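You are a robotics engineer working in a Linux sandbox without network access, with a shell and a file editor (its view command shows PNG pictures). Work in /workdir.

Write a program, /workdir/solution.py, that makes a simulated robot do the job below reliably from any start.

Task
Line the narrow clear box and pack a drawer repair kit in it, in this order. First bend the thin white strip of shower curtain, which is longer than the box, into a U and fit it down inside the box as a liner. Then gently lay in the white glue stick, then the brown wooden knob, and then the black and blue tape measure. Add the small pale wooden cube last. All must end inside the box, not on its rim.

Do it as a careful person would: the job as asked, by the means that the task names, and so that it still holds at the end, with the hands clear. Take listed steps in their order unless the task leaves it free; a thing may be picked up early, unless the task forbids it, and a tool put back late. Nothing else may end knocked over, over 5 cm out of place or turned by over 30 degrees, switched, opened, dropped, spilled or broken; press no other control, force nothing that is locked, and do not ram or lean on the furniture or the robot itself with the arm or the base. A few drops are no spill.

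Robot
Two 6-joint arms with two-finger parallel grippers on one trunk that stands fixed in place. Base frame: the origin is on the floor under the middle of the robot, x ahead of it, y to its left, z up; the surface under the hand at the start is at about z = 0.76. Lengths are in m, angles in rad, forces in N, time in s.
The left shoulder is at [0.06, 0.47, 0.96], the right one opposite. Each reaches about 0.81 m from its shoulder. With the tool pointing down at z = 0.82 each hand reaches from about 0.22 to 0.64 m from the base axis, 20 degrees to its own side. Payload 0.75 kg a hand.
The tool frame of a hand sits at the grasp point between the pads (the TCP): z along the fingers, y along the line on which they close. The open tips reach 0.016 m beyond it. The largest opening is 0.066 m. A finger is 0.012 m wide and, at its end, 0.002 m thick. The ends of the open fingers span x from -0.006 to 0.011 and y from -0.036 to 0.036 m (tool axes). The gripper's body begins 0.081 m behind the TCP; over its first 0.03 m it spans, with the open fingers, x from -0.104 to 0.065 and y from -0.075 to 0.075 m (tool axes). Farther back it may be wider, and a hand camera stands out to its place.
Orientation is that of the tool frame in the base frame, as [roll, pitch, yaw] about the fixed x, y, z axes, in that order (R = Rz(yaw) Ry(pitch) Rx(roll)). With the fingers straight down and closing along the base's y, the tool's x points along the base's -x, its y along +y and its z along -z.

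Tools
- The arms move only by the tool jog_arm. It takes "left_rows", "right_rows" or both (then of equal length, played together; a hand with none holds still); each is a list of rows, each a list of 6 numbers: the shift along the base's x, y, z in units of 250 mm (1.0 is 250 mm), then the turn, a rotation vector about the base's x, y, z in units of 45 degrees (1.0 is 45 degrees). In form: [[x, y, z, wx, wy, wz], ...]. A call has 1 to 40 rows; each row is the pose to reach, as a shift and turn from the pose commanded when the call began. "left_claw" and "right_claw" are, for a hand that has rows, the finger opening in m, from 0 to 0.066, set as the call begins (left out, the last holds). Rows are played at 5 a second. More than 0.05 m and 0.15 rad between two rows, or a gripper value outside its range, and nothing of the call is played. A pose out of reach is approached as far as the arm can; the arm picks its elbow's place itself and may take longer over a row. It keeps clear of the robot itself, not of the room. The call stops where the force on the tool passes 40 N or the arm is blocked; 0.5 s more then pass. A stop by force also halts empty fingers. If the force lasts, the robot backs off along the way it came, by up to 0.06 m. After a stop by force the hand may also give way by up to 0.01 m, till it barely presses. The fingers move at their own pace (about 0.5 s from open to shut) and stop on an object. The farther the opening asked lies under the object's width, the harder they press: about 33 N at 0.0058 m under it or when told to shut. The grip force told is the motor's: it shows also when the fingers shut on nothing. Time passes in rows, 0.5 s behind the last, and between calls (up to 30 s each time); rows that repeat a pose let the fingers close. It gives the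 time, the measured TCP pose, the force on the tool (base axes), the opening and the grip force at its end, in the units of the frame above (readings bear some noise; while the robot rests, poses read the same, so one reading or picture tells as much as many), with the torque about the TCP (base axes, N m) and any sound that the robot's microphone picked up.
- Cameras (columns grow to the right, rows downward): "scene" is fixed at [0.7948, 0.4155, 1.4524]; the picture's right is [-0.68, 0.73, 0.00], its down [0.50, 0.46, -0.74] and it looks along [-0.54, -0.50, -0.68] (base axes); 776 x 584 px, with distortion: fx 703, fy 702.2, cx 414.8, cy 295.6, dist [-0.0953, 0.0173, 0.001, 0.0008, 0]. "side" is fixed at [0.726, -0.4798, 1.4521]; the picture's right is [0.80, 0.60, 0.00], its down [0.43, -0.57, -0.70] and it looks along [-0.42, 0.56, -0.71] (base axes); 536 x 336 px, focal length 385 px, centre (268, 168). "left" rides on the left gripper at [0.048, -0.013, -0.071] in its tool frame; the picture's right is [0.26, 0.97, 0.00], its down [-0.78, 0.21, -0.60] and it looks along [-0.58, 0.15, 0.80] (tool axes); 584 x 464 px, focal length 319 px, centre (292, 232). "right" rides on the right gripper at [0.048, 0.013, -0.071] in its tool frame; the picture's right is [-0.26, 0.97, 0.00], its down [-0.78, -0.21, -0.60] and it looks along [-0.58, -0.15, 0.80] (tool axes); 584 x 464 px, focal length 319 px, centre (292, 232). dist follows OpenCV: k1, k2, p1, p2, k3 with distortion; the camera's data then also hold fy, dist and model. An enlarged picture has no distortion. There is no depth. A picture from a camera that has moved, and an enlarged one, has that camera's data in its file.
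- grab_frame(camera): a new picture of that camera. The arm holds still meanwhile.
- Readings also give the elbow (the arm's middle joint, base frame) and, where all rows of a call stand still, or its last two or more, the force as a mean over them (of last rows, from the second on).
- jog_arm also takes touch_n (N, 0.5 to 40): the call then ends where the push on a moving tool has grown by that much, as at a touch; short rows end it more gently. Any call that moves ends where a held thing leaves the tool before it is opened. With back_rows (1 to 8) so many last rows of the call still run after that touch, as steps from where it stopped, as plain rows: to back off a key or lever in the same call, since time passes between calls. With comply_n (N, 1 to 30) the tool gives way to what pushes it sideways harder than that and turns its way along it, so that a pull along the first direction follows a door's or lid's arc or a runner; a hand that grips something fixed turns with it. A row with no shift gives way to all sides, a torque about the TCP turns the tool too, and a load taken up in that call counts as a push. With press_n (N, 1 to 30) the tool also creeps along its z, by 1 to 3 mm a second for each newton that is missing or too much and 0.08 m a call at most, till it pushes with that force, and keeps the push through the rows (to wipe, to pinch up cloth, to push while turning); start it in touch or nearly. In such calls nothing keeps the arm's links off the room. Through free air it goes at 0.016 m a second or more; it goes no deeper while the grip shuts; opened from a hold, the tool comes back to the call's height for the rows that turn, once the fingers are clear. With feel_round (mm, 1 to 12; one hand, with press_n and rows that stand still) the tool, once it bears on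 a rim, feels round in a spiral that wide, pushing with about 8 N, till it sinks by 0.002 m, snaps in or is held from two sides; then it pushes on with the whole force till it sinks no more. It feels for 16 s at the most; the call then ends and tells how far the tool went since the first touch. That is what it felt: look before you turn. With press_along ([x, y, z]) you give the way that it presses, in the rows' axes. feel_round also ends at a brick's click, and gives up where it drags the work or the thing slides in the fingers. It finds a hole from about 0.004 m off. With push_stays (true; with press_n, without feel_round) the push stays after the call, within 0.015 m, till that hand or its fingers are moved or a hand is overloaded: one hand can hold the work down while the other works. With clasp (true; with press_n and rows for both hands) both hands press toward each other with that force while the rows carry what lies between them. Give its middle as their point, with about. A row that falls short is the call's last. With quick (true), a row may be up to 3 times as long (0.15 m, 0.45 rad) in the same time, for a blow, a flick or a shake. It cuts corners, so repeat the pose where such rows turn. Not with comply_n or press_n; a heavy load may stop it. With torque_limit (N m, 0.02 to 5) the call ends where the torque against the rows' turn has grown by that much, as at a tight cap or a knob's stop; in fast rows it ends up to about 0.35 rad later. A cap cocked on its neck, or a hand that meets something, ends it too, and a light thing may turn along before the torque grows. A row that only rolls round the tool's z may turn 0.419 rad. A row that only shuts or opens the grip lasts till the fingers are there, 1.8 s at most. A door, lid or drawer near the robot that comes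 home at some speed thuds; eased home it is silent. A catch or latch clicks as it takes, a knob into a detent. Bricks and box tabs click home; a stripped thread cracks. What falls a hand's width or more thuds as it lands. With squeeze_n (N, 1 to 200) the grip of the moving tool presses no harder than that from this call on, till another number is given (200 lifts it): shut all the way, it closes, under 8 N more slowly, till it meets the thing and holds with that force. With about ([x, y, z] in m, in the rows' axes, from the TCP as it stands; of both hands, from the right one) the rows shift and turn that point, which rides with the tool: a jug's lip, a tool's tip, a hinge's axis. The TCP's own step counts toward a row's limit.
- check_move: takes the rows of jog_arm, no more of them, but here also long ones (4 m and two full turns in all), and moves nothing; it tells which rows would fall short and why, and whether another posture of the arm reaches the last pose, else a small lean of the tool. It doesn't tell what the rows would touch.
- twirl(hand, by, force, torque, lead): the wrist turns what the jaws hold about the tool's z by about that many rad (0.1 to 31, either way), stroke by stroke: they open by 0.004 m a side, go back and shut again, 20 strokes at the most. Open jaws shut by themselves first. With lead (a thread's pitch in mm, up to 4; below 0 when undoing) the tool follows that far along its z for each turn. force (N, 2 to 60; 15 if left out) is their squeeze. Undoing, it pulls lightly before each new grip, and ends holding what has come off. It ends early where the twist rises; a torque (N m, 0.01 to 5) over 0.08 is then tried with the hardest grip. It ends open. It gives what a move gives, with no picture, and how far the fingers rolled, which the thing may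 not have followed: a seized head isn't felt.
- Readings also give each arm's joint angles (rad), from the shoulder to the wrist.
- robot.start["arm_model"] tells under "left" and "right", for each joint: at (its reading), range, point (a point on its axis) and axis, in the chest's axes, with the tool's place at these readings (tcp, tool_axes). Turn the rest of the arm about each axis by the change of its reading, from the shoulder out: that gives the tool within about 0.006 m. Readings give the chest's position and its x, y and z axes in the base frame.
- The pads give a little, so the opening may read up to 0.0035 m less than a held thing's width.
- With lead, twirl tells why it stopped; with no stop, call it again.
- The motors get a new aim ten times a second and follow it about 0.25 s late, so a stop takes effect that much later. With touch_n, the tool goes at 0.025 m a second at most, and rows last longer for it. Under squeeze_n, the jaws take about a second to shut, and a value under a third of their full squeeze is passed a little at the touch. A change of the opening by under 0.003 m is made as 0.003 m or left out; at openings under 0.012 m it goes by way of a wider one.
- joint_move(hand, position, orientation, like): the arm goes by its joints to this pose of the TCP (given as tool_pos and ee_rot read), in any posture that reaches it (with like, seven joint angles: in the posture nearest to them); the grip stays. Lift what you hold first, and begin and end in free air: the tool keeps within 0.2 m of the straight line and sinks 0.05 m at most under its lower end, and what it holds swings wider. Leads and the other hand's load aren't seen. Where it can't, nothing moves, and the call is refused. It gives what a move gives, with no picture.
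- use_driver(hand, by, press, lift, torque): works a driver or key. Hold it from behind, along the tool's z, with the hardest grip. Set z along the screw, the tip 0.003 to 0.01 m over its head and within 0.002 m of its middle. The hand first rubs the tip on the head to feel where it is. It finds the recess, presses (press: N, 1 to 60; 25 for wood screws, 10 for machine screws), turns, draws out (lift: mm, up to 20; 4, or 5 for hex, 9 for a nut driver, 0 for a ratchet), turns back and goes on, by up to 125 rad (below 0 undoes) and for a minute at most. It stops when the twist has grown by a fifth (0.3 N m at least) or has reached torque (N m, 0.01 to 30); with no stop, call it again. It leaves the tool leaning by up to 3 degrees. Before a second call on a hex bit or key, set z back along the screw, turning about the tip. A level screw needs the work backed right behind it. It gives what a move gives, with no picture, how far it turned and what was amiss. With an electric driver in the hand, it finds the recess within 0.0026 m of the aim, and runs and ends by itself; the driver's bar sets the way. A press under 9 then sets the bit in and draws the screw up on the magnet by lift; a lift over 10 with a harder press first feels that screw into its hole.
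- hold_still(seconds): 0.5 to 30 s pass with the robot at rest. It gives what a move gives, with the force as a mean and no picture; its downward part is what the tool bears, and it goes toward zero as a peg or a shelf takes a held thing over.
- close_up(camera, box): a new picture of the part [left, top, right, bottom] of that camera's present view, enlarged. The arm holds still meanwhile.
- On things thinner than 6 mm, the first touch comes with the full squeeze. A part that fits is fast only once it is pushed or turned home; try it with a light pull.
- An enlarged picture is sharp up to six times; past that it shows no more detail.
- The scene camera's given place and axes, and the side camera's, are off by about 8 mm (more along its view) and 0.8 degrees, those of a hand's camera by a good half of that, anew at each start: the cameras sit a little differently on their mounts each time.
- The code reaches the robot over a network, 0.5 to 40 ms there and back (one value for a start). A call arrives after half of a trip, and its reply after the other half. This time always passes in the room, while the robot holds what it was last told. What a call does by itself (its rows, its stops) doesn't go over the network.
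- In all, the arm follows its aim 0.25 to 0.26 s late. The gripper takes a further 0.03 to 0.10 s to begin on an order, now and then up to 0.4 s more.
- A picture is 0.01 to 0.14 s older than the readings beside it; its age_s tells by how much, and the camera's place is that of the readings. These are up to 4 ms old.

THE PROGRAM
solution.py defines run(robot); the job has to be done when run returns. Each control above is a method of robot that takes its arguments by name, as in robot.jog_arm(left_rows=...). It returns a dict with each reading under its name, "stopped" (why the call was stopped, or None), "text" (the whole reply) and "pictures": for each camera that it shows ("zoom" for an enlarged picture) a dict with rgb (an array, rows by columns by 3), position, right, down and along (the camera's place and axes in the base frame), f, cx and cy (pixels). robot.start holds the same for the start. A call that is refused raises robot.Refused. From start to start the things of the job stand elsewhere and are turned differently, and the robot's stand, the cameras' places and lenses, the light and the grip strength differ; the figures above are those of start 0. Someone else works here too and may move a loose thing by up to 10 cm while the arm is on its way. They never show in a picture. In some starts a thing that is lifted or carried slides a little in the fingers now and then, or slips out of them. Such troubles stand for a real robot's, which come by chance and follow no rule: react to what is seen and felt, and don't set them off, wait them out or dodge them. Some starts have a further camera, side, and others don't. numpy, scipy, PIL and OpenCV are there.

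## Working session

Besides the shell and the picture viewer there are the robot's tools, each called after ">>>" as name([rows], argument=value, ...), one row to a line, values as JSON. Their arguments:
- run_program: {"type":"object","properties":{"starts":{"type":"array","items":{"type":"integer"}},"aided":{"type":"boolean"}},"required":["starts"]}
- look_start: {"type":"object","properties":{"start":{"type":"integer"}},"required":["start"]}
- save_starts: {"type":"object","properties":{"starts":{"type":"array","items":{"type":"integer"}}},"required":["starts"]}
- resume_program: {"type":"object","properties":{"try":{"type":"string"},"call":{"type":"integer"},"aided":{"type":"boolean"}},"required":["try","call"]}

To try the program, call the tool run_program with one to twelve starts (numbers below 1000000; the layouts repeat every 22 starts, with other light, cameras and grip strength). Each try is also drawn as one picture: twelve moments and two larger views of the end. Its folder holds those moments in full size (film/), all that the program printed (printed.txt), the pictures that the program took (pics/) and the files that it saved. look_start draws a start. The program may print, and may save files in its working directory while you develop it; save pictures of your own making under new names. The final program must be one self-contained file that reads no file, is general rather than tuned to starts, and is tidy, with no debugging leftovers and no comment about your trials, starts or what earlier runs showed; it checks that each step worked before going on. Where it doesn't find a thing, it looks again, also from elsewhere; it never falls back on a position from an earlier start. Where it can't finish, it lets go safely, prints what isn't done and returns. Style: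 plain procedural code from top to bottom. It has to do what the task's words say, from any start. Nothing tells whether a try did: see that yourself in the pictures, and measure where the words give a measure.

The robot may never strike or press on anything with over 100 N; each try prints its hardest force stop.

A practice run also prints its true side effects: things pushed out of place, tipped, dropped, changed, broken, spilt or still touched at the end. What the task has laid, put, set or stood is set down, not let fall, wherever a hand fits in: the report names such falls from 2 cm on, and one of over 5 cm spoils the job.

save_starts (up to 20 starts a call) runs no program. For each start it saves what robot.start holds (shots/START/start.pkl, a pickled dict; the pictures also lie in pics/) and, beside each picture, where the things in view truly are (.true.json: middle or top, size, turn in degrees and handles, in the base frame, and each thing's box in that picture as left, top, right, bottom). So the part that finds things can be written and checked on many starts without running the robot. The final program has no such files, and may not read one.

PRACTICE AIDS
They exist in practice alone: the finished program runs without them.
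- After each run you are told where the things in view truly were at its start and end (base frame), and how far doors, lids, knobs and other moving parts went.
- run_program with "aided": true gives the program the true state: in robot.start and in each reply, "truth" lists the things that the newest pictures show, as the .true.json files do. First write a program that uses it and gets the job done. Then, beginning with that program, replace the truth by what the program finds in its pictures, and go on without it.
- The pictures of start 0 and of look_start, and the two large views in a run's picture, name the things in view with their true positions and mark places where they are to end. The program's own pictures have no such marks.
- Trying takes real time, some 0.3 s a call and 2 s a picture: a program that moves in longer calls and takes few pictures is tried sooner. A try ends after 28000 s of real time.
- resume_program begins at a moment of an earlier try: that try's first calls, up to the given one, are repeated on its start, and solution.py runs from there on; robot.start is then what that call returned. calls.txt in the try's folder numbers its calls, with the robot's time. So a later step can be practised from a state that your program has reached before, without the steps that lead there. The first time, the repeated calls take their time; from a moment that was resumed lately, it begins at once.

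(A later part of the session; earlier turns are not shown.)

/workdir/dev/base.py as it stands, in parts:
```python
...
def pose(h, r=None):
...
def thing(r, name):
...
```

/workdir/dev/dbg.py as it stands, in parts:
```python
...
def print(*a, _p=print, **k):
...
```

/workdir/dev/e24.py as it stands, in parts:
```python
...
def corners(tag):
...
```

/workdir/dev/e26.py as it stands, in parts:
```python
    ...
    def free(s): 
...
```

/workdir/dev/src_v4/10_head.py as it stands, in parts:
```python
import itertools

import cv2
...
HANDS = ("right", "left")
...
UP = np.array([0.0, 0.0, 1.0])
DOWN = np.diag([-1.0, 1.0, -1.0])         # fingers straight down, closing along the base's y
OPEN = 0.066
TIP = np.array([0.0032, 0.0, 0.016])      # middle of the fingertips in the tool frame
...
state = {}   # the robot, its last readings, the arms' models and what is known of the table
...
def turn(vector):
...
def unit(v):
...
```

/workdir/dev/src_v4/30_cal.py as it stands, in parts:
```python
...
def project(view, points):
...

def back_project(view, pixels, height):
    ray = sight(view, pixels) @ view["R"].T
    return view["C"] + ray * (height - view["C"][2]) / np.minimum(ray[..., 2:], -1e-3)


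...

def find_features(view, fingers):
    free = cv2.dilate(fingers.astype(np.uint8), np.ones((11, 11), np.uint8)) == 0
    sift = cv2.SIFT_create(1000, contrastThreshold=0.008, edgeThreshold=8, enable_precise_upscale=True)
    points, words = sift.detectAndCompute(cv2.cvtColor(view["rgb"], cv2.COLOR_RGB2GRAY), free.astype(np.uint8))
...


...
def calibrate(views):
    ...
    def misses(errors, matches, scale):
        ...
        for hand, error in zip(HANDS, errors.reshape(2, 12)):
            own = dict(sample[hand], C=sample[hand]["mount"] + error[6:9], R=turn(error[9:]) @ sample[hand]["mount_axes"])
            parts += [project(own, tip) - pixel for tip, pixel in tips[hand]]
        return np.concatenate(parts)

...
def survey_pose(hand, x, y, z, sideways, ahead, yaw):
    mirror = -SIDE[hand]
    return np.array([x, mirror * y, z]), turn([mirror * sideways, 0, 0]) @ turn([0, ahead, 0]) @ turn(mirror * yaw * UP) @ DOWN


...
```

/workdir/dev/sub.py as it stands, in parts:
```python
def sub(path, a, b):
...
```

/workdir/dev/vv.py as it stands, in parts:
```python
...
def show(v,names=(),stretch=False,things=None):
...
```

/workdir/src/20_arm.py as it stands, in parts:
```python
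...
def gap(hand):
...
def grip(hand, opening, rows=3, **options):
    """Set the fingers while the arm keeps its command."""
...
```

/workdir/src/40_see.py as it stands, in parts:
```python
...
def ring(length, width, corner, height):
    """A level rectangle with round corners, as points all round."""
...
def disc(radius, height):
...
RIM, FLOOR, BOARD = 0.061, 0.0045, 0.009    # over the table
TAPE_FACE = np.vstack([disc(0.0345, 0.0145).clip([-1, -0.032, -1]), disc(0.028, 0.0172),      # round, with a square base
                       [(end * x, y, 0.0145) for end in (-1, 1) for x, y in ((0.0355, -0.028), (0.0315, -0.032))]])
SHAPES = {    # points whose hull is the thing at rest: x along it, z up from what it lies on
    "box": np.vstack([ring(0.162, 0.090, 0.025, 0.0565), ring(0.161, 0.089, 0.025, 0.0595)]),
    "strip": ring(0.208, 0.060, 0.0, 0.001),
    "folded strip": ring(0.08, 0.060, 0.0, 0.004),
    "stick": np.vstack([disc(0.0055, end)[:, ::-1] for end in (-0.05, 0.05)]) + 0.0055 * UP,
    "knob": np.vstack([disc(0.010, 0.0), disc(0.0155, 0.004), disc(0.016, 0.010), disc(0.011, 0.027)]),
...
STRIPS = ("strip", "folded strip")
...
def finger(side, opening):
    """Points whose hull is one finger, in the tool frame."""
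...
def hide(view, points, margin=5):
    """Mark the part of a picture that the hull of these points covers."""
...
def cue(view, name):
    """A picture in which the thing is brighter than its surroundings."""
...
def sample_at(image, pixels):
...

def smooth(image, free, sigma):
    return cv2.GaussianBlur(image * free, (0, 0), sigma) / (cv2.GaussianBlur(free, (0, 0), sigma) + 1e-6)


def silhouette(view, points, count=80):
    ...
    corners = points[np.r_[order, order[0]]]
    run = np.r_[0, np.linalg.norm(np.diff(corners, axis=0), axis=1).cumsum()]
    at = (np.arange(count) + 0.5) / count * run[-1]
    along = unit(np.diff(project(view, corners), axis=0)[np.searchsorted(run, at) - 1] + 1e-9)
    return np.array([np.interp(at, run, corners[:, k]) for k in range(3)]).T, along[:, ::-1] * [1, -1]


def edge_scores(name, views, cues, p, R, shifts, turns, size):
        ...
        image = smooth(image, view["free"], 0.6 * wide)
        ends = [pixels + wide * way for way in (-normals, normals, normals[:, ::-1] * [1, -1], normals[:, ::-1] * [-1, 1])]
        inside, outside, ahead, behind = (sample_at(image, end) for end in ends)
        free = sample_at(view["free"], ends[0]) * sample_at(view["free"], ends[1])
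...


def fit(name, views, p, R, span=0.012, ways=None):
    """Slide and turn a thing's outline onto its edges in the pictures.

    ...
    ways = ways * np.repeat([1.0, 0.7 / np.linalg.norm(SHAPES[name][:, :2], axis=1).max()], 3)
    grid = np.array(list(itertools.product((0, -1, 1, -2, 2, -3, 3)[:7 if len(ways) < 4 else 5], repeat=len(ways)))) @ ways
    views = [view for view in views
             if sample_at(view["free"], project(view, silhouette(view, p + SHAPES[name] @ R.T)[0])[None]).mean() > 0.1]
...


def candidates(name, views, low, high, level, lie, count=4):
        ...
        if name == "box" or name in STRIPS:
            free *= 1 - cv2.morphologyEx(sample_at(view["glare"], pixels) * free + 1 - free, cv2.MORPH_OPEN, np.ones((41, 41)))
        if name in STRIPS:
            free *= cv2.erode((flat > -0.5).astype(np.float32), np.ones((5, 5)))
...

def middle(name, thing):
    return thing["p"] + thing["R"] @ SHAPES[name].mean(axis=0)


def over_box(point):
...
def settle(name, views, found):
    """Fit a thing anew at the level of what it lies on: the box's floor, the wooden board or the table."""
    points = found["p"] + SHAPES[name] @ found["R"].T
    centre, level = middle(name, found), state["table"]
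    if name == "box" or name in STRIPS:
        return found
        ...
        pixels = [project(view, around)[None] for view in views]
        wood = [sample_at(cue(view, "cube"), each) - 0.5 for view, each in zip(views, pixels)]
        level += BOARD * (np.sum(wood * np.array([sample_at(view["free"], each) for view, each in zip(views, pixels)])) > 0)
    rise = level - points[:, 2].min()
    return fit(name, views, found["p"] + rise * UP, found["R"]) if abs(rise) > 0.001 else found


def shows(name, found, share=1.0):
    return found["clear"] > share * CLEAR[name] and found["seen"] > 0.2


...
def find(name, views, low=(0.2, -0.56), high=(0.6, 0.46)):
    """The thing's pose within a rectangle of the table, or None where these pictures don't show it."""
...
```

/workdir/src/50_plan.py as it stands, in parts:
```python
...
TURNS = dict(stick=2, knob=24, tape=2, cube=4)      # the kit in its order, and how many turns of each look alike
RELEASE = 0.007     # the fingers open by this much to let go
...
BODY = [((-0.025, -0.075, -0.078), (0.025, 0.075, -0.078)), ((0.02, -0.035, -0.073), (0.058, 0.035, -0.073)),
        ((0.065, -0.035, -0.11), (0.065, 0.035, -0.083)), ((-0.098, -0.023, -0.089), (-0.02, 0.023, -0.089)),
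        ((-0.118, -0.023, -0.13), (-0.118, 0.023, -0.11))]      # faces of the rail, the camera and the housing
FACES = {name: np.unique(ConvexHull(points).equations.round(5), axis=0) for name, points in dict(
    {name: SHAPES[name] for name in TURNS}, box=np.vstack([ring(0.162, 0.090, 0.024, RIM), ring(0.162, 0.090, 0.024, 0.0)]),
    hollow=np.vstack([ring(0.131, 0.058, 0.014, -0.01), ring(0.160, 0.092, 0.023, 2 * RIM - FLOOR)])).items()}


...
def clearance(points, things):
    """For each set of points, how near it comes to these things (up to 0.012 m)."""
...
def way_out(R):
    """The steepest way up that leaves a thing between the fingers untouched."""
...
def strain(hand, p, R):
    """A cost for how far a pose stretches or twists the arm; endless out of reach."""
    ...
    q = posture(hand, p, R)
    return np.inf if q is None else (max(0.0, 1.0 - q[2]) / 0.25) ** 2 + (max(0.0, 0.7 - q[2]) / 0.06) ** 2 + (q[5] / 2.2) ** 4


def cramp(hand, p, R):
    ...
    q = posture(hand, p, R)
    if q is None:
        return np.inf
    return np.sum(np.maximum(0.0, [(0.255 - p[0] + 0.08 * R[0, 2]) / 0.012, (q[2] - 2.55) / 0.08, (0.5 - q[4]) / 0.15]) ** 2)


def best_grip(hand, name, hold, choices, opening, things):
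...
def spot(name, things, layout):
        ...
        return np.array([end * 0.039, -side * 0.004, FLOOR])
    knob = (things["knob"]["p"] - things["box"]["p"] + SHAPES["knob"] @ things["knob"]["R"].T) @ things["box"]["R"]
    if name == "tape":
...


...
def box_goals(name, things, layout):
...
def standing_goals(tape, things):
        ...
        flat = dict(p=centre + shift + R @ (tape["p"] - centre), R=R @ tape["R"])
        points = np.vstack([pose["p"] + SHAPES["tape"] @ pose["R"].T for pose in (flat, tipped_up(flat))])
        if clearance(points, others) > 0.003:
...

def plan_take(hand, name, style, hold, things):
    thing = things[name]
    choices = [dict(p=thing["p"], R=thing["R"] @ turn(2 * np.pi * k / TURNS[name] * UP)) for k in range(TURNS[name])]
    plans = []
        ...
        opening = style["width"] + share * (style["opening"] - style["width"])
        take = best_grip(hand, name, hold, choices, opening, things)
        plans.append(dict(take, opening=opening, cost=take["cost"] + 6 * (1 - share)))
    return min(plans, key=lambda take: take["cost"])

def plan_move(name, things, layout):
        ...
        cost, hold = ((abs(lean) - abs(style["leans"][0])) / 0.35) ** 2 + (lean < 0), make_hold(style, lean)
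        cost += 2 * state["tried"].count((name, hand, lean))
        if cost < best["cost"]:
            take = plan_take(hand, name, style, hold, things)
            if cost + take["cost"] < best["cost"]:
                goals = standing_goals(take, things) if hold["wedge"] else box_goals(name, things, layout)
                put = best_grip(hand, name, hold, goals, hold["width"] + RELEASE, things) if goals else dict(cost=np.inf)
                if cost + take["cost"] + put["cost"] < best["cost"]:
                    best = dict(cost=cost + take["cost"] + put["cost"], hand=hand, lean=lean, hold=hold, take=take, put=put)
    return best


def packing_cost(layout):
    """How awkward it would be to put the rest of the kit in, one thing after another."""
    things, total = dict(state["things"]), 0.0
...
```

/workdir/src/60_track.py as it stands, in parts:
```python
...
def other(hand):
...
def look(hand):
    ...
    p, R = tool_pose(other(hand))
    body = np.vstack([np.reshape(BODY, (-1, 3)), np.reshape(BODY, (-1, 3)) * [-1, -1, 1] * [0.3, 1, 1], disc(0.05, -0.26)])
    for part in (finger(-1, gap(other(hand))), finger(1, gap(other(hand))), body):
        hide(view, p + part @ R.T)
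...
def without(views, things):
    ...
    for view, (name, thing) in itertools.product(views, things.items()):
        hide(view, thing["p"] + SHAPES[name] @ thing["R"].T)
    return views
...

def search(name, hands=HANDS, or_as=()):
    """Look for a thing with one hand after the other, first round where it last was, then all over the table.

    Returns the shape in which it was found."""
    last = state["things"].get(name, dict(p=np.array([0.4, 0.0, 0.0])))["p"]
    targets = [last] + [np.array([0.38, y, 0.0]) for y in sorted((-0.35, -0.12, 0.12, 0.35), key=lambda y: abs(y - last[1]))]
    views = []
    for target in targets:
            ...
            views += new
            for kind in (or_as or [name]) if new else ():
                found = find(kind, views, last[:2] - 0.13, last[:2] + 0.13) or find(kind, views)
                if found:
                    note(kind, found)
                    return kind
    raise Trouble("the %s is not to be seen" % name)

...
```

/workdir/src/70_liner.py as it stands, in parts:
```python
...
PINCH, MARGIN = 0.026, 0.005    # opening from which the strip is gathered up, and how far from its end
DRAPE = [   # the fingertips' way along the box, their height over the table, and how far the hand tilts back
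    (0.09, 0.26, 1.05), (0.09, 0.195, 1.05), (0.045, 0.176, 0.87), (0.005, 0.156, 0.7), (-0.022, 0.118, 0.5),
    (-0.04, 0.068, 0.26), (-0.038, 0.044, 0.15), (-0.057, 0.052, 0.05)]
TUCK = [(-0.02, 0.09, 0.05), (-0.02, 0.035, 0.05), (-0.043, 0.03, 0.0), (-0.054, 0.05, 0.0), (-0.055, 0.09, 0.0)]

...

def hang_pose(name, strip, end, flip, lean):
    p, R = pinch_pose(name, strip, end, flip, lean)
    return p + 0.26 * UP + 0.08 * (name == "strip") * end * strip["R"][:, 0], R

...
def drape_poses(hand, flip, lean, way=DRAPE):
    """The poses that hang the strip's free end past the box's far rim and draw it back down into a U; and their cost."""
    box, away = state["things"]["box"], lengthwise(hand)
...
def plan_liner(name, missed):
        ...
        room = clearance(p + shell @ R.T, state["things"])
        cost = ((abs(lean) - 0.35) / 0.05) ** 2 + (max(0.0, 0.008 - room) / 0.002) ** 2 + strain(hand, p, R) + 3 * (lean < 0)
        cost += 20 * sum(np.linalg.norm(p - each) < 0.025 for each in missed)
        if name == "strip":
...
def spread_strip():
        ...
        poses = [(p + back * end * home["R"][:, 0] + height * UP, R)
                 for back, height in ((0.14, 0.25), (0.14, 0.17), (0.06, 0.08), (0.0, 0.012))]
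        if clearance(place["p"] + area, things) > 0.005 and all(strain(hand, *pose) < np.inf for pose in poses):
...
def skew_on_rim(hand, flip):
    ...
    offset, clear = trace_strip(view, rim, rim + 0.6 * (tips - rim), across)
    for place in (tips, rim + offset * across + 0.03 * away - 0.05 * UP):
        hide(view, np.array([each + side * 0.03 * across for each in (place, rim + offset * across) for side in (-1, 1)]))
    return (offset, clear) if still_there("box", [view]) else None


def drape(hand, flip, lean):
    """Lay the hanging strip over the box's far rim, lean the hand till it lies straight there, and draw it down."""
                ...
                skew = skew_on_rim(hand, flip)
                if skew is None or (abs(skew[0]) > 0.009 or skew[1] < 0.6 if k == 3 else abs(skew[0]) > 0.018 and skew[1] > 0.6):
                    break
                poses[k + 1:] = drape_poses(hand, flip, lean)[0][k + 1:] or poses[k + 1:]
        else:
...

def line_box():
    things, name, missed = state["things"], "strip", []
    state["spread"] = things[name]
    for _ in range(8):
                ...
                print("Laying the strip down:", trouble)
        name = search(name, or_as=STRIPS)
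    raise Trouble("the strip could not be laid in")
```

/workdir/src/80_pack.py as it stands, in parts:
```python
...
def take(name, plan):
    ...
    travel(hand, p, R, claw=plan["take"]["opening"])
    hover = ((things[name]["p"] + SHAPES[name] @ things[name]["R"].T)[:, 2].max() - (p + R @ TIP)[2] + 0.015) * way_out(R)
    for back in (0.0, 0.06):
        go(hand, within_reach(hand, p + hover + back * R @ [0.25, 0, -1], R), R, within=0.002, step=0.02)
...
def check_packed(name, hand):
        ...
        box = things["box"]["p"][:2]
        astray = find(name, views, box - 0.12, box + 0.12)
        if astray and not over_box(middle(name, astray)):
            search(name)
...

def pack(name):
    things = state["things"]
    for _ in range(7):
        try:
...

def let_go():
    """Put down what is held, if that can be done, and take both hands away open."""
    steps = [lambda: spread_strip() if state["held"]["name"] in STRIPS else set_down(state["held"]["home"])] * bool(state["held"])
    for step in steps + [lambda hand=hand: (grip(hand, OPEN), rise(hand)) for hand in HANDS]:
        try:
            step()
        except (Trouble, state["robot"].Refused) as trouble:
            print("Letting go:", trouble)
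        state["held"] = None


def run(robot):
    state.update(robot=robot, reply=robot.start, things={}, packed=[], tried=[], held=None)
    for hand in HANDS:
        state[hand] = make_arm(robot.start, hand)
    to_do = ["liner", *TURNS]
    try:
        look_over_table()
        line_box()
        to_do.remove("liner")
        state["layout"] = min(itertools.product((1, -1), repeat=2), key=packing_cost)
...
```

```bash
cd /workdir/dev; (OMP_NUM_THREADS=1 python3 t8.py '049*' 0 > /tmp/a0 &  OMP_NUM_THREADS=1 python3 t8.py '049*' 1 > /tmp/a1; wait); cat /tmp/a0 /tmp/a1 | cut -c1-260; cd ..; grep -l "find folded strip" runs/*/log.txt; grep -h "find folded strip" runs/*/log.txt | grep -v None | cut -c1-150 | tail -60
```

```text
130|box 2 z0 0.98|str 2 z0 0.80|sti 3 z9 0.84|kno 3 z0 0.88|tap 3 z0 0.81|cub 2 z0 0.86 t19 ('right', 1, 1, 0.35) 0.55 None
132|box 5 z0 0.98|str 5 z0 0.78|sti 3 z9 0.78|kno 5 z0 0.89|tap 4 z0 0.65|cub 6 z0 0.85 t20 ('right', 1, 1, 0.35) 0.66 None
134|box 3 z0 0.94|str 5 z0 0.84|sti 3 z9 0.82|kno 4 z0 0.87|tap 4 z0 0.70|cub 4 z0 0.84 t22 ('right', 1, 1, 0.35) 0.67 None
136|box 5 z0 0.93|str 4 z0 0.85|sti 3 z9 0.91|kno 5 z0 0.90|tap 5 z0 0.73|cub 4 z0 0.88 t24 ('right', 1, 1, 0.35) 0.55 None
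138|box 7 z0 0.97|str 9 z0 0.83|sti 6 z9 0.79|kno 4 z0 0.86|tap 6 z0 0.68|cub 9 z0 0.86 t23 ('right', 1, 1, 0.35) 0.57 None
140|box 8 z0 0.93|str 8 z0 0.63|sti 6 z9 0.79|kno 6 z0 0.88|tap 8 z0 0.77|cub 8 z0 0.80 t24 ('right', 1, 1, 0.35) 0.53 None
131|box 5 z0 0.95|str 5 z0 0.67|sti 3 z9 0.71|kno 6 z0 0.79|tap 7 z0 0.77|cub 8 z0 0.80 t21 ('right', 1, 1, 0.35) 0.53 None
133|box 5 z0 0.94|str 5 z0 0.87|sti 3 z9 0.81|kno 4 z0 0.86|tap 6 z0 0.69|cub 4 z0 0.84 t19 ('right', 1, 1, 0.35) 0.65 (array([ 0.26, -0.06,  0.76]), array([-0.  ,  0.79,  0.5 ,  0.37]))
135|box 2 z0 0.96|str 1 z0 0.89|sti 2 z9 0.78|kno 2 z0 0.84|tap 2 z0 0.69|cub 1 z0 0.80 t23 ('right', 1, 1, 0.35) 0.62 (array([0.31, 0.06, 0.76]), array([0.43, 0.46, 0.  , 0.99]))
137|box 5 z0 0.96|str 5 z0 0.77|sti 3 z9 0.88|kno 1 z0 0.81|tap 4 z0 0.71|cub 7 z0 0.86 t23 ('right', 1, 1, 0.35) 0.62 (array([ 0.26, -0.06,  0.76]), array([0.  , 0.76, 0.56, 0.34]))
139|box 4 z0 0.96|str 3 z0 0.69|sti 4 z9 0.82|kno 4 z0 0.82|tap 4 z0 0.66|cub 2 z0 0.79 t24 ('right', 1, 1, 0.35) 0.55 None
141|box 7 z0 0.93|str 7 z0 0.73|sti 7 z9 0.75|kno 10 z0 0.84|tap 9 z0 0.62|cub 6 z0 0.73 t22 ('right', 1, 1, 0.35) 0.61 None
runs/031_start36/log.txt
runs/031_start37/log.txt
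runs/031_start38/log.txt
runs/031_start39/log.txt
runs/031_start40/log.txt
runs/031_start41/log.txt
runs/031_start43/log.txt
runs/031_start44/log.txt
runs/032_start48/log.txt
runs/033_start66/log.txt
runs/033_start68/log.txt
runs/033_start69/log.txt
runs/033_start70/log.txt
runs/033_start71/log.txt
find folded strip 4 (array([0.2036, 0.4324, 0.7596]), np.float64(0.7), np.float64(0.51), np.float64(1.0))
find folded strip 2 (array([ 0.386 , -0.186 ,  0.7596]), np.float64(68.3), np.float64(0.46), np.float64(0.9))
find folded strip 4 (array([0.422 , 0.2608, 0.7596]), np.float64(11.4), np.float64(0.56), np.float64(2.0))
find folded strip 4 (array([0.202, 0.4  , 0.756]), np.float64(0.3), np.float64(0.52), np.float64(1.0))
find folded strip 11 (array([0.238 , 0.39  , 0.7598]), np.float64(92.3), np.float64(0.84), np.float64(1.0))
find folded strip 6 (array([0.466 , 0.036 , 0.7598]), np.float64(80.3), np.float64(0.44), np.float64(1.8))
find folded strip 7 (array([ 0.2124, -0.1468,  0.7598]), np.float64(-1.9), np.float64(0.43), np.float64(4.0))
find folded strip 6 (array([0.5385, 0.3513, 0.7598]), np.float64(72.6), np.float64(0.48), np.float64(1.9))
find folded strip 4 (array([0.4505, 0.0934, 0.758 ]), np.float64(170.2), np.float64(0.48), np.float64(4.0))
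find folded strip 4 (array([0.4084, 0.1914, 0.7632]), np.float64(86.3), np.float64(0.44), np.float64(3.9))
find folded strip 4 (array([0.5425, 0.2465, 0.762 ]), np.float64(61.1), np.float64(0.5), np.float64(1.9))
find folded strip 3 (array([0.4805, 0.145 , 0.762 ]), np.float64(48.6), np.float64(0.45), np.float64(1.8))
find folded strip 3 (array([0.204 , 0.427 , 0.7598]), np.float64(92.8), np.float64(0.69), np.float64(1.0))
find folded strip 2 (array([ 0.409 , -0.022 ,  0.7598]), np.float64(-0.3), np.float64(0.44), np.float64(1.7))
find folded strip 3 (array([0.5447, 0.1103, 0.756 ]), np.float64(131.1), np.float64(0.45), np.float64(2.4))
find folded strip 2 (array([0.5437, 0.1033, 0.756 ]), np.float64(138.0), np.float64(0.46), np.float64(2.0))
find folded strip 2 (array([0.5045, 0.0245, 0.756 ]), np.float64(42.4), np.float64(0.5), np.float64(1.3))
find folded strip 2 (array([0.541 , 0.1057, 0.756 ]), np.float64(139.4), np.float64(0.42), np.float64(1.9))
find folded strip 2 (array([0.5063, 0.0237, 0.756 ]), np.float64(44.8), np.float64(0.49), np.float64(1.3))
find folded strip 2 (array([0.5437, 0.1047, 0.756 ]), np.float64(140.4), np.float64(0.42), np.float64(1.9))
find folded strip 2 (array([0.5065, 0.0227, 0.756 ]), np.float64(45.4), np.float64(0.5), np.float64(1.2))
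find folded strip 4 (array([ 0.4048, -0.2392,  0.7594]), np.float64(165.0), np.float64(0.61), np.float64(2.8))
find folded strip 4 (array([ 0.3184, -0.2232,  0.7594]), np.float64(165.0), np.float64(0.7), np.float64(2.4))
find folded strip 3 (array([ 0.2624, -0.1415,  0.7594]), np.float64(-0.9), np.float64(0.54), np.float64(1.5))
find folded strip 3 (array([ 0.26  , -0.1391,  0.7594]), np.float64(-0.6), np.float64(0.69), np.float64(2.2))
find folded strip 19 (array([ 0.2612, -0.1386,  0.7594]), np.float64(-2.3), np.float64(0.47), np.float64(8.2))
find folded strip 12 (array([0.1985, 0.386 , 0.7584]), np.float64(0.8), np.float64(0.59), np.float64(1.2))
find folded strip 6 (array([0.4374, 0.0813, 0.7584]), np.float64(14.4), np.float64(0.42), np.float64(1.6))
find folded strip 7 (array([ 0.326 , -0.206 ,  0.7586]), np.float64(0.0), np.float64(0.55), np.float64(3.0))
find folded strip 7 (array([0.4047, 0.0059, 0.7586]), np.float64(96.0), np.float64(0.58), np.float64(5.8))
find folded strip 7 (array([0.4047, 0.0115, 0.7586]), np.float64(95.7), np.float64(0.57), np.float64(5.9))
find folded strip 3 (array([0.4047, 0.0067, 0.7586]), np.float64(95.5), np.float64(0.55), np.float64(2.8))
find folded strip 4 (array([ 0.4124, -0.258 ,  0.7574]), np.float64(5.2), np.float64(0.57), np.float64(3.8))
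find folded strip 4 (array([ 0.4324, -0.254 ,  0.7574]), np.float64(3.2), np.float64(0.62), np.float64(3.5))
find folded strip 8 (array([0.2131, 0.3   , 0.7574]), np.float64(-179.0), np.float64(0.62), np.float64(1.4))
find folded strip 6 (array([ 0.3974, -0.268 ,  0.7574]), np.float64(162.4), np.float64(0.53), np.float64(1.9))
find folded strip 8 (array([0.213 , 0.2764, 0.7574]), np.float64(2.6), np.float64(0.46), np.float64(1.5))
find folded strip 4 (array([0.488, 0.153, 0.758]), np.float64(69.6), np.float64(0.51), np.float64(1.7))
find folded strip 3 (array([0.4974, 0.163 , 0.758 ]), np.float64(132.5), np.float64(0.49), np.float64(3.0))
find folded strip 3 (array([0.4947, 0.1645, 0.758 ]), np.float64(134.3), np.float64(0.49), np.float64(3.0))
find folded strip 4 (array([ 0.3334, -0.2   ,  0.758 ]), np.float64(-8.6), np.float64(0.52), np.float64(1.2))
find folded strip 4 (array([ 0.3793, -0.191 ,  0.758 ]), np.float64(12.4), np.float64(0.5), np.float64(2.3))
find folded strip 8 (array([ 0.3302, -0.2074,  0.758 ]), np.float64(4.1), np.float64(0.56), np.float64(4.3))
find folded strip 4 (array([0.484, 0.146, 0.758]), np.float64(70.5), np.float64(0.57), np.float64(1.4))
find folded strip 3 (array([0.494, 0.164, 0.758]), np.float64(137.5), np.float64(0.49), np.float64(3.0))
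```

```bash
cd /workdir; for r in $(ls runs | cut -c1-3 | sort -u | tail -22); do n=$(ls -d runs/${r}_* | wc -l); ok=$(grep -l "^OK The box" runs/${r}_*/log.txt 2>/dev/null | wc -l); echo "$r n=$n ok=$ok"; done | paste - - - -; grep -h "^TROUBLE" runs/03[4-9]*/log.txt runs/04*/log.txt | sed 's/[0-9.]\+//g' | sort | uniq -c | sort -rn | head -40
```

```text
025 n=8 ok=0	026 n=7 ok=0	027 n=6 ok=0	028 n=8 ok=0
029 n=12 ok=0	030 n=12 ok=0	031 n=8 ok=0	032 n=12 ok=8
033 n=12 ok=0	040 n=12 ok=12	041 n=10 ok=10	042 n=12 ok=11
043 n=12 ok=11	044 n=6 ok=0	045 n=1 ok=0	046 n=1 ok=0
047 n=1 ok=0	048 n=10 ok=0	049 n=12 ok=12	050 n=1 ok=0
051 n=8 ok=0	052 n=8 ok=0		
     13 TROUBLE Packing the tape: no arm can bring the tape into the box
     12 TROUBLE Packing the stick: the stick is not where it was
      5 TROUBLE Packing the knob: the knob is not where it was
      4 TROUBLE Packing the tape: the tape slipped out of the fingers
      4 TROUBLE Packing the tape: the tape is not where it was
      4 TROUBLE Packing the tape: a place is out of the left arm's reach
      3 TROUBLE Packing the tape: the left arm was stopped: out of reach
      3 TROUBLE Packing the cube: the right arm was stopped: stopped in row  (right hand): the force on the tool passed its limit at  N (the readings are from after the stop); the commanded pose is now the measured one
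      2 TROUBLE Packing the tape: the fingers did not shut on the tape
      2 TROUBLE Packing the tape: something is in the tape's way
      2 TROUBLE Packing the cube: the right arm was stopped: out of reach
      2 TROUBLE Packing the cube: the cube is not where it was
      1 TROUBLE The tape was let go in the box and is not on the table, but it does not show clearly
      1 TROUBLE The cube was let go in the box and is not on the table, but it does not show clearly
      1 TROUBLE Packing the knob: something is in the knob's waygrep: runs/03[4-9]*/log.txt: No such file or directory
```

```bash
cd /workdir/dev; cat > ed.py <<'E'
from sub import *
sub('src/70_liner.py','((0.14, 0.25), (0.14, 0.17), (0.06, 0.08), (0.0, 0.012))','((0.18, 0.25), (0.18, 0.2), (0.09, 0.105), (0.0, 0.012))')
s=open('/workdir/src/80_pack.py').read()
a=s.index('def let_go():'); b=s.index('def run(robot):')
s=s[:a]+'''def let_go():
    """Put down what is held, if that can be done, and take both hands away open."""
    held, failures = state["held"], (Trouble, state["robot"].Refused)
    try:
        if held and held["name"] in STRIPS:
            spread_strip()
        elif held:
            set_down(held["home"])
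    except failures as trouble:
        print("Putting down the %s:" % held["name"], trouble)
    state["held"] = None
    for hand in HANDS:
        try:
            grip(hand, OPEN)
            rise(hand)
        except failures as trouble:
            print("Taking the %s hand away:" % hand, trouble)


'''+s[b:]
open('/workdir/src/80_pack.py','w').write(s)
E
python3 ed.py; cd ..; awk 'length>120 {print FILENAME":"FNR": "length}' src/*.py; python3 -m pyflakes --version 2>&1 | head -1; python3 -m pycodestyle --version 2>&1 | head -1
```

```text
src/30_cal.py:127: 122
src/30_cal.py:157: 127
src/40_see.py:17: 121
src/40_see.py:108: 123
src/40_see.py:133: 123
src/40_see.py:160: 127
src/40_see.py:212: 124
src/50_plan.py:22: 124
src/50_plan.py:84: 127
src/50_plan.py:92: 125
src/50_plan.py:195: 121
src/50_plan.py:197: 124
src/60_track.py:65: 123
src/60_track.py:129: 125
src/70_liner.py:36: 121
src/70_liner.py:57: 125
src/70_liner.py:138: 122
src/70_liner.py:153: 129
src/80_pack.py:13: 122
python3.13: No module named pyflakes
python3.13: No module named pycodestyle
```

```bash
cd /workdir/dev; cat > ed.py <<'E'
from sub import *
sub('src/80_pack.py','''            grip(hand, OPEN)
            rise(hand)
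        except failures''','''            grip(hand, gap(hand) + 2 * RELEASE)
            rise(hand)
        except failures''')
sub('src/80_pack.py','and take both hands away open.','then loosen both hands and lift them clear.')
sub('src/80_pack.py','''    hover = ((things[name]["p"] + SHAPES[name] @ things[name]["R"].T)[:, 2].max() - (p + R @ TIP)[2] + 0.015) * way_out(R)
''','''    hover = (body(name, things[name])[:, 2].max() - (p + R @ TIP)[2] + 0.015) * way_out(R)
''')
sub('src/40_see.py','''def middle(name, thing):
    return thing["p"] + thing["R"] @ SHAPES[name].mean(axis=0)
''','''def body(name, thing):
    """The points of a thing's shape in the base frame."""
    return thing["p"] + SHAPES[name] @ thing["R"].T


def middle(name, thing):
    return body(name, thing).mean(axis=0)
''')
sub('src/40_see.py','''    points = found["p"] + SHAPES[name] @ found["R"].T
    centre, level = middle(name, found), state["table"]
''','''    points, centre, level = body(name, found), middle(name, found), state["table"]
''')
sub('src/50_plan.py','''(things["knob"]["p"] - things["box"]["p"] + SHAPES["knob"] @ things["knob"]["R"].T) @''','''(body("knob", things["knob"]) - things["box"]["p"]) @''')
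sub('src/50_plan.py','''np.vstack([pose["p"] + SHAPES["tape"] @ pose["R"].T for pose in (flat, tipped_up(flat))])''','''np.vstack([body("tape", flat), body("tape", tipped_up(flat))])''')
sub('src/60_track.py','''hide(view, thing["p"] + SHAPES[name] @ thing["R"].T)''','''hide(view, body(name, thing))''')
sub('src/60_track.py','''    body = np.vstack([np.reshape(BODY, (-1, 3)), np.reshape(BODY, (-1, 3)) * [-1, -1, 1] * [0.3, 1, 1], disc(0.05, -0.26)])
    for part in (finger(-1, gap(other(hand))), finger(1, gap(other(hand))), body):''','''    corners = np.reshape(BODY, (-1, 3))
    wrist = np.vstack([corners, corners * [-0.3, -1, 1], disc(0.05, -0.26)])
    for part in (finger(-1, gap(other(hand))), finger(1, gap(other(hand))), wrist):''')
sub('src/60_track.py','''    Returns the shape in which it was found."""
    last = state["things"].get(name, dict(p=np.array([0.4, 0.0, 0.0])))["p"]
    targets = [last] + [np.array([0.38, y, 0.0]) for y in sorted((-0.35, -0.12, 0.12, 0.35), key=lambda y: abs(y - last[1]))]
''','''    It may have any of these shapes (left out, its own). Returns the one in which it was found."""
    last = state["things"].get(name, dict(p=np.array([0.4, 0.0, 0.0])))["p"]
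    lanes = sorted((-0.35, -0.12, 0.12, 0.35), key=lambda y: abs(y - last[1]))
    targets = [last] + [np.array([0.38, y, 0.0]) for y in lanes]
''')
sub('src/60_track.py','or_as=()','shapes=()')
sub('src/60_track.py','''            for kind in (or_as or [name]) if new else ():
                found = find(kind, views, last[:2] - 0.13, last[:2] + 0.13) or find(kind, views)
                if found:
                    note(kind, found)
                    return kind
''','''            if not new:
                continue
            for shape in shapes or [name]:
                found = find(shape, views, last[:2] - 0.13, last[:2] + 0.13) or find(shape, views)
                if found:
                    note(shape, found)
                    return shape
''')
sub('src/70_liner.py','or_as=STRIPS','shapes=STRIPS')
sub('src/30_cal.py','''            own = dict(sample[hand], C=sample[hand]["mount"] + error[6:9], R=turn(error[9:]) @ sample[hand]["mount_axes"])
''','''            own = sample[hand]
            own = dict(own, C=own["mount"] + error[6:9], R=turn(error[9:]) @ own["mount_axes"])
''')
sub('src/30_cal.py','''    return np.array([x, mirror * y, z]), turn([mirror * sideways, 0, 0]) @ turn([0, ahead, 0]) @ turn(mirror * yaw * UP) @ DOWN
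''','''    R = turn([mirror * sideways, 0, 0]) @ turn([0, ahead, 0]) @ turn(mirror * yaw * UP) @ DOWN
    return np.array([x, mirror * y, z]), R
''')
sub('src/40_see.py','''TAPE_FACE = np.vstack([disc(0.0345, 0.0145).clip([-1, -0.032, -1]), disc(0.028, 0.0172),      # round, with a square base''','''TAPE_FACE = np.vstack([disc(0.0345, 0.0145).clip([-1, -0.032, -1]), disc(0.028, 0.0172),    # round, on a square base''')
sub('src/40_see.py','''        ends = [pixels + wide * way for way in (-normals, normals, normals[:, ::-1] * [1, -1], normals[:, ::-1] * [-1, 1])]
''','''        tangents = normals[:, ::-1] * [1, -1]
        ends = [pixels + wide * way for way in (-normals, normals, tangents, -tangents)]
''')
sub('src/40_see.py','''    grid = np.array(list(itertools.product((0, -1, 1, -2, 2, -3, 3)[:7 if len(ways) < 4 else 5], repeat=len(ways)))) @ ways
''','''    grid = np.array(list(itertools.product((0, -1, 1, -2, 2, -3, 3), repeat=len(ways)))) @ ways
''')
sub('src/40_see.py','''            free *= 1 - cv2.morphologyEx(sample_at(view["glare"], pixels) * free + 1 - free, cv2.MORPH_OPEN, np.ones((41, 41)))
''','''            blind = sample_at(view["glare"], pixels) * free + 1 - free
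            free *= 1 - cv2.morphologyEx(blind, cv2.MORPH_OPEN, np.ones((41, 41)))
''')
sub('src/40_see.py','''        wood = [sample_at(cue(view, "cube"), each) - 0.5 for view, each in zip(views, pixels)]
        level += BOARD * (np.sum(wood * np.array([sample_at(view["free"], each) for view, each in zip(views, pixels)])) > 0)
''','''        wood = sum(np.sum((sample_at(cue(view, "cube"), each) - 0.5) * sample_at(view["free"], each))
                   for view, each in zip(views, pixels))
        level += BOARD * (wood > 0)
''')
sub('src/50_plan.py','''FACES = {name: np.unique(ConvexHull(points).equations.round(5), axis=0) for name, points in dict(
    {name: SHAPES[name] for name in TURNS}, box=np.vstack([ring(0.162, 0.090, 0.024, RIM), ring(0.162, 0.090, 0.024, 0.0)]),
    hollow=np.vstack([ring(0.131, 0.058, 0.014, -0.01), ring(0.160, 0.092, 0.023, 2 * RIM - FLOOR)])).items()}
''','''SOLIDS = dict({name: SHAPES[name] for name in TURNS},       # the box is a block less its hollow
              box=np.vstack([ring(0.162, 0.090, 0.024, RIM), ring(0.162, 0.090, 0.024, 0.0)]),
              hollow=np.vstack([ring(0.131, 0.058, 0.014, -0.01), ring(0.160, 0.092, 0.023, 2 * RIM - FLOOR)]))
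FACES = {name: np.unique(ConvexHull(points).equations.round(5), axis=0) for name, points in SOLIDS.items()}
''')
sub('src/50_plan.py','''    return np.inf if q is None else (max(0.0, 1.0 - q[2]) / 0.25) ** 2 + (max(0.0, 0.7 - q[2]) / 0.06) ** 2 + (q[5] / 2.2) ** 4
''','''    if q is None:
        return np.inf
    return (max(0.0, 1.0 - q[2]) / 0.25) ** 2 + (max(0.0, 0.7 - q[2]) / 0.06) ** 2 + (q[5] / 2.2) ** 4
''')
sub('src/50_plan.py','''    return np.sum(np.maximum(0.0, [(0.255 - p[0] + 0.08 * R[0, 2]) / 0.012, (q[2] - 2.55) / 0.08, (0.5 - q[4]) / 0.15]) ** 2)
''','''    excess = [(0.255 - p[0] + 0.08 * R[0, 2]) / 0.012, (q[2] - 2.55) / 0.08, (0.5 - q[4]) / 0.15]
    return np.sum(np.maximum(0.0, excess) ** 2)
''')
sub('src/50_plan.py','''        cost += 2 * state["tried"].count((name, hand, lean))
        if cost < best["cost"]:
            take = plan_take(hand, name, style, hold, things)
            if cost + take["cost"] < best["cost"]:
                goals = standing_goals(take, things) if hold["wedge"] else box_goals(name, things, layout)
                put = best_grip(hand, name, hold, goals, hold["width"] + RELEASE, things) if goals else dict(cost=np.inf)
                if cost + take["cost"] + put["cost"] < best["cost"]:
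                    best = dict(cost=cost + take["cost"] + put["cost"], hand=hand, lean=lean, hold=hold, take=take, put=put)
    return best
''','''        cost += 2 * state["tried"].count((name, hand, lean))
        if cost >= best["cost"]:
            continue
        pickup = plan_take(hand, name, style, hold, things)
        cost += pickup["cost"]
        if cost >= best["cost"]:
            continue
        goals = standing_goals(pickup, things) if hold["wedge"] else box_goals(name, things, layout)
        goal = best_grip(hand, name, hold, goals, hold["width"] + RELEASE, things) if goals else dict(cost=np.inf)
        if cost + goal["cost"] < best["cost"]:
            best = dict(cost=cost + goal["cost"], hand=hand, lean=lean, hold=hold, take=pickup, put=goal)
    return best
''')
sub('src/50_plan.py','''def plan_take(hand, name, style, hold, things):
    thing''','''def plan_take(hand, name, style, hold, things):
    """The turn of the hand and the fingers' opening with which a thing is best picked up."""
    thing''')
sub('src/50_plan.py','''        take = best_grip(hand, name, hold, choices, opening, things)
        plans.append(dict(take, opening=opening, cost=take["cost"] + 6 * (1 - share)))
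    return min(plans, key=lambda take: take["cost"])''','''        pickup = best_grip(hand, name, hold, choices, opening, things)
        plans.append(dict(pickup, opening=opening, cost=pickup["cost"] + 6 * (1 - share)))
    return min(plans, key=lambda pickup: pickup["cost"])''')
sub('src/70_liner.py','''    """The poses that hang the strip's free end past the box's far rim and draw it back down into a U; and their cost."""''','''    """The tool's poses along a way of the fingertips over the box and into it, and their cost."""''')
sub('src/70_liner.py','''DRAPE = [   # the fingertips' way along the box, their height over the table, and how far the hand tilts back
''','''# Ways of the fingertips: their place along the box, their height over the table, and how far the hand tilts back.
DRAPE = [   # hangs the strip's free end past the far rim and draws it back down into a U
''')
sub('src/70_liner.py','''TUCK = [(-0.02, 0.09, 0.05), (-0.02, 0.035, 0.05), (-0.043, 0.03, 0.0), (-0.054, 0.05, 0.0), (-0.055, 0.09, 0.0)]''','''TUCK = [    # strokes the near end up the wall
    (-0.02, 0.09, 0.05), (-0.02, 0.035, 0.05), (-0.043, 0.03, 0.0), (-0.054, 0.05, 0.0), (-0.055, 0.09, 0.0)]''')
sub('src/70_liner.py','''        cost = ((abs(lean) - 0.35) / 0.05) ** 2 + (max(0.0, 0.008 - room) / 0.002) ** 2 + strain(hand, p, R) + 3 * (lean < 0)
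''','''        cost = ((abs(lean) - 0.35) / 0.05) ** 2 + 3 * (lean < 0)
        cost += (max(0.0, 0.008 - room) / 0.002) ** 2 + strain(hand, p, R)
''')
sub('src/70_liner.py','''    for place in (tips, rim + offset * across + 0.03 * away - 0.05 * UP):
        hide(view, np.array([each + side * 0.03 * across for each in (place, rim + offset * across) for side in (-1, 1)]))
''','''    bend = rim + offset * across
    for place in (tips, bend + 0.03 * away - 0.05 * UP):
        hide(view, np.array([each + side * 0.03 * across for each in (place, bend) for side in (-1, 1)]))
''')
sub('src/70_liner.py','''                if skew is None or (abs(skew[0]) > 0.009 or skew[1] < 0.6 if k == 3 else abs(skew[0]) > 0.018 and skew[1] > 0.6):
                    break
''','''                if skew is None or astray(*skew, early=k == 3):
                    break
''')
sub('src/70_liner.py','''def drape(hand, flip, lean):''','''def astray(offset, clear, early):
    """Whether the strip has to be laid over the rim anew: early on at any doubt, later only if it is plainly off."""
    return abs(offset) > 0.009 or clear < 0.6 if early else abs(offset) > 0.018 and clear > 0.6


def drape(hand, flip, lean):''')
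sub('src/80_pack.py','''        astray = find(name, views, box - 0.12, box + 0.12)
        if astray and not over_box(middle(name, astray)):''','''        found = find(name, views, box - 0.12, box + 0.12)
        if found and not over_box(middle(name, found)):''')
sub('src/70_liner.py','''def line_box():
''','''def line_box():
    """Lay the strip into the box as a U. Where that fails, it is spread out on the table and taken up anew."""
''')
sub('src/80_pack.py','''def pack(name):
''','''def pack(name):
    """Bring a thing into the box. After any trouble it is looked for anew, and the move is planned again."""
''')
sub('src/10_head.py','import itertools\n','''"""Line the clear box with the strip of curtain, then pack the glue stick, the knob, the tape measure and the cube.

The hands' cameras first look over the table. Their pictures calibrate the arms and show where the things are: each
thing's outline is fitted to the edges in them. One hand then gathers up an end of the strip, hangs the other end over
the box's far rim and draws it down into a U. The kit follows piece by piece. Each piece and the box are looked at
again just before the hand comes down, and each piece is lowered till something bears it.

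A pose is a place p and a matrix R of axes, in the base frame. The arms' softness is made up for joint by joint.
"""
import itertools
''')
E
python3 ed.py; cd ..; awk 'length>120 {print FILENAME":"FNR": "length}' src/*.py; grep -n "ways" src/*.py | cut -c1-150; grep -n "or_as" dev/*.py | head
```

```text
src/30_cal.py:149:SURVEY = [   # for the right hand, mirrored for the left: x, y, z, lean sideways, lean forward, yaw
src/30_cal.py:156:def survey_pose(hand, x, y, z, sideways, ahead, yaw):
src/30_cal.py:158:    R = turn([mirror * sideways, 0, 0]) @ turn([0, ahead, 0]) @ turn(mirror * yaw * UP) @ DOWN
src/40_see.py:100:    """How well the outline, moved in each of these ways, lies on edges of that size, and how much of it is seen;
src/40_see.py:126:def fit(name, views, p, R, span=0.012, ways=None):
src/40_see.py:129:    The ways are twists (shift, turn); left out, it moves as on a table. The result holds the pose, how clear the
src/40_see.py:131:    if ways is None:
src/40_see.py:132:        ways = np.eye(6)[[0, 1] if name == "knob" and abs(R[2, 2]) > 0.9 else [0, 1, 5]]
src/40_see.py:133:    ways = ways * np.repeat([1.0, 0.7 / np.linalg.norm(SHAPES[name][:, :2], axis=1).max()], 3)
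src/40_see.py:134:    grid = np.array(list(itertools.product((0, -1, 1, -2, 2, -3, 3), repeat=len(ways)))) @ ways
src/50_plan.py:105:    ways = np.array([way_out(R) for _, R in poses])[:, None]
src/50_plan.py:106:    room = np.min([clearance(points + rise * ways, others) for rise in (0.0, 0.02, 0.04)], axis=0)
src/80_pack.py:41:    held, thing, ways = state["held"], in_fingers(), np.eye(6)[:3]
src/80_pack.py:42:    stays = fit(held["name"], views, thing["p"], thing["R"], 0.003, ways)
src/80_pack.py:43:    slid = fit(held["name"], views, thing["p"] - 0.012 * UP, thing["R"], 0.012, ways * [0.25, 0.25, 1, 1, 1, 1])
dev/ed.py:40:sub('src/60_track.py','or_as=()','shapes=()')
dev/ed.py:41:sub('src/60_track.py','''            for kind in (or_as or [name]) if new else ():
dev/ed.py:54:sub('src/70_liner.py','or_as=STRIPS','shapes=STRIPS')
```

```bash
cd /workdir; cat > dev/lint.py <<'E'
import ast, glob, builtins, collections
src=''.join(open(f).read() for f in sorted(glob.glob('/workdir/src/[0-9]*.py'))); tree=ast.parse(src)
top=set()
for n in tree.body:
    if isinstance(n,(ast.FunctionDef,ast.ClassDef)): top.add(n.name)
    elif isinstance(n,ast.Assign): top|={x.id for t in n.targets for x in ast.walk(t) if isinstance(x,ast.Name)}
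    elif isinstance(n,(ast.Import,ast.ImportFrom)): top|={(a.asname or a.name) for a in n.names}
used=collections.Counter(x.id for x in ast.walk(tree) if isinstance(x,ast.Name) and isinstance(x.ctx,ast.Load))
print('unused top',[t for t in top if not used[t]])
for n in tree.body:
    if isinstance(n,ast.FunctionDef):
        st={x.id for x in ast.walk(n) if isinstance(x,ast.Name) and isinstance(x.ctx,ast.Store)}|{a.arg for x in ast.walk(n) if isinstance(x,ast.arguments) for a in x.args+([x.kwarg] if x.kwarg else [])}|{x.name for x in ast.walk(n) if isinstance(x,ast.ExceptHandler) and x.name}|{x.name for x in ast.walk(n) if isinstance(x,ast.FunctionDef) and x is not n}
        ld={x.id for x in ast.walk(n) if isinstance(x,ast.Name) and isinstance(x.ctx,ast.Load)}
        a,b,c=st&(top|set(dir(builtins)))-{'_'},st-ld-{'_'},ld-st-top-set(dir(builtins))
        if a or b or c: print(n.name,'shadows',a or '','unused',b or '','undefined',c or '')
print('no doc',[n.name for n in tree.body if isinstance(n,ast.FunctionDef) and not ast.get_docstring(n)])
print(len(src.split('\n')))
E
python3 dev/lint.py
```

```text
unused top []
silhouette shadows {'run'} unused  undefined 
settle shadows {'rise'} unused  undefined 
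best_grip shadows {'rise'} unused  undefined 
no doc ['turn', 'turn_of', 'unit', 'heading', 'upright', 'gap', 'camera_axes', 'project', 'back_project', 'find_features', 'survey_pose', 'park', 'disc', 'sample_at', 'smooth', 'middle', 'over_box', 'shows', 'merit', 'fallen', 'other', 'at_tips', 'hang_pose', 'in_box', 'run']
1455
```

```bash
cd /workdir/dev; cat > ed.py <<'E'
from sub import *
sub('src/40_see.py','''    run = np.r_[0, np.linalg.norm(np.diff(corners, axis=0), axis=1).cumsum()]
    at = (np.arange(count) + 0.5) / count * run[-1]
    along = unit(np.diff(project(view, corners), axis=0)[np.searchsorted(run, at) - 1] + 1e-9)
    return np.array([np.interp(at, run, corners[:, k]) for k in range(3)]).T''','''    arc = np.r_[0, np.linalg.norm(np.diff(corners, axis=0), axis=1).cumsum()]
    at = (np.arange(count) + 0.5) / count * arc[-1]
    along = unit(np.diff(project(view, corners), axis=0)[np.searchsorted(arc, at) - 1] + 1e-9)
    return np.array([np.interp(at, arc, corners[:, k]) for k in range(3)]).T''')
sub('src/40_see.py','''    rise = level - points[:, 2].min()
    return fit(name, views, found["p"] + rise * UP, found["R"]) if abs(rise) > 0.001 else found''','''    lift = level - points[:, 2].min()
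    return fit(name, views, found["p"] + lift * UP, found["R"]) if abs(lift) > 0.001 else found''')
sub('src/50_plan.py','clearance(points + rise * ways, others) for rise in','clearance(points + lift * ways, others) for lift in')
sub('src/30_cal.py','''def find_features(view, fingers):
''','''def find_features(view, fingers):
    """The directions, descriptions and sizes of a picture's features, off the fingers."""
''')
sub('src/30_cal.py','''def back_project(view, pixels, height):
''','''def back_project(view, pixels, height):
    """The places at this height that these pixels show."""
''')
sub('src/40_see.py','''def smooth(image, free, sigma):
''','''def smooth(image, free, sigma):
    """Blur a picture, leaving out what is in the way."""
''')
sub('src/40_see.py','''def shows(name, found, share=1.0):
''','''def shows(name, found, share=1.0):
    """Whether a fit is clear enough to be believed."""
''')
sub('src/70_liner.py','''def hang_pose(name, strip, end, flip, lean):
''','''def hang_pose(name, strip, end, flip, lean):
    """The tool's pose when the gathered end is lifted so far that the strip hangs free."""
''')
E
python3 ed.py; python3 lint.py; cp -r ../src src_v5; ./mk.sh
```

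```text
unused top ['run']
no doc ['turn', 'turn_of', 'unit', 'heading', 'upright', 'gap', 'camera_axes', 'project', 'survey_pose', 'park', 'disc', 'sample_at', 'middle', 'over_box', 'merit', 'fallen', 'other', 'at_tips', 'in_box', 'run']
1460
```

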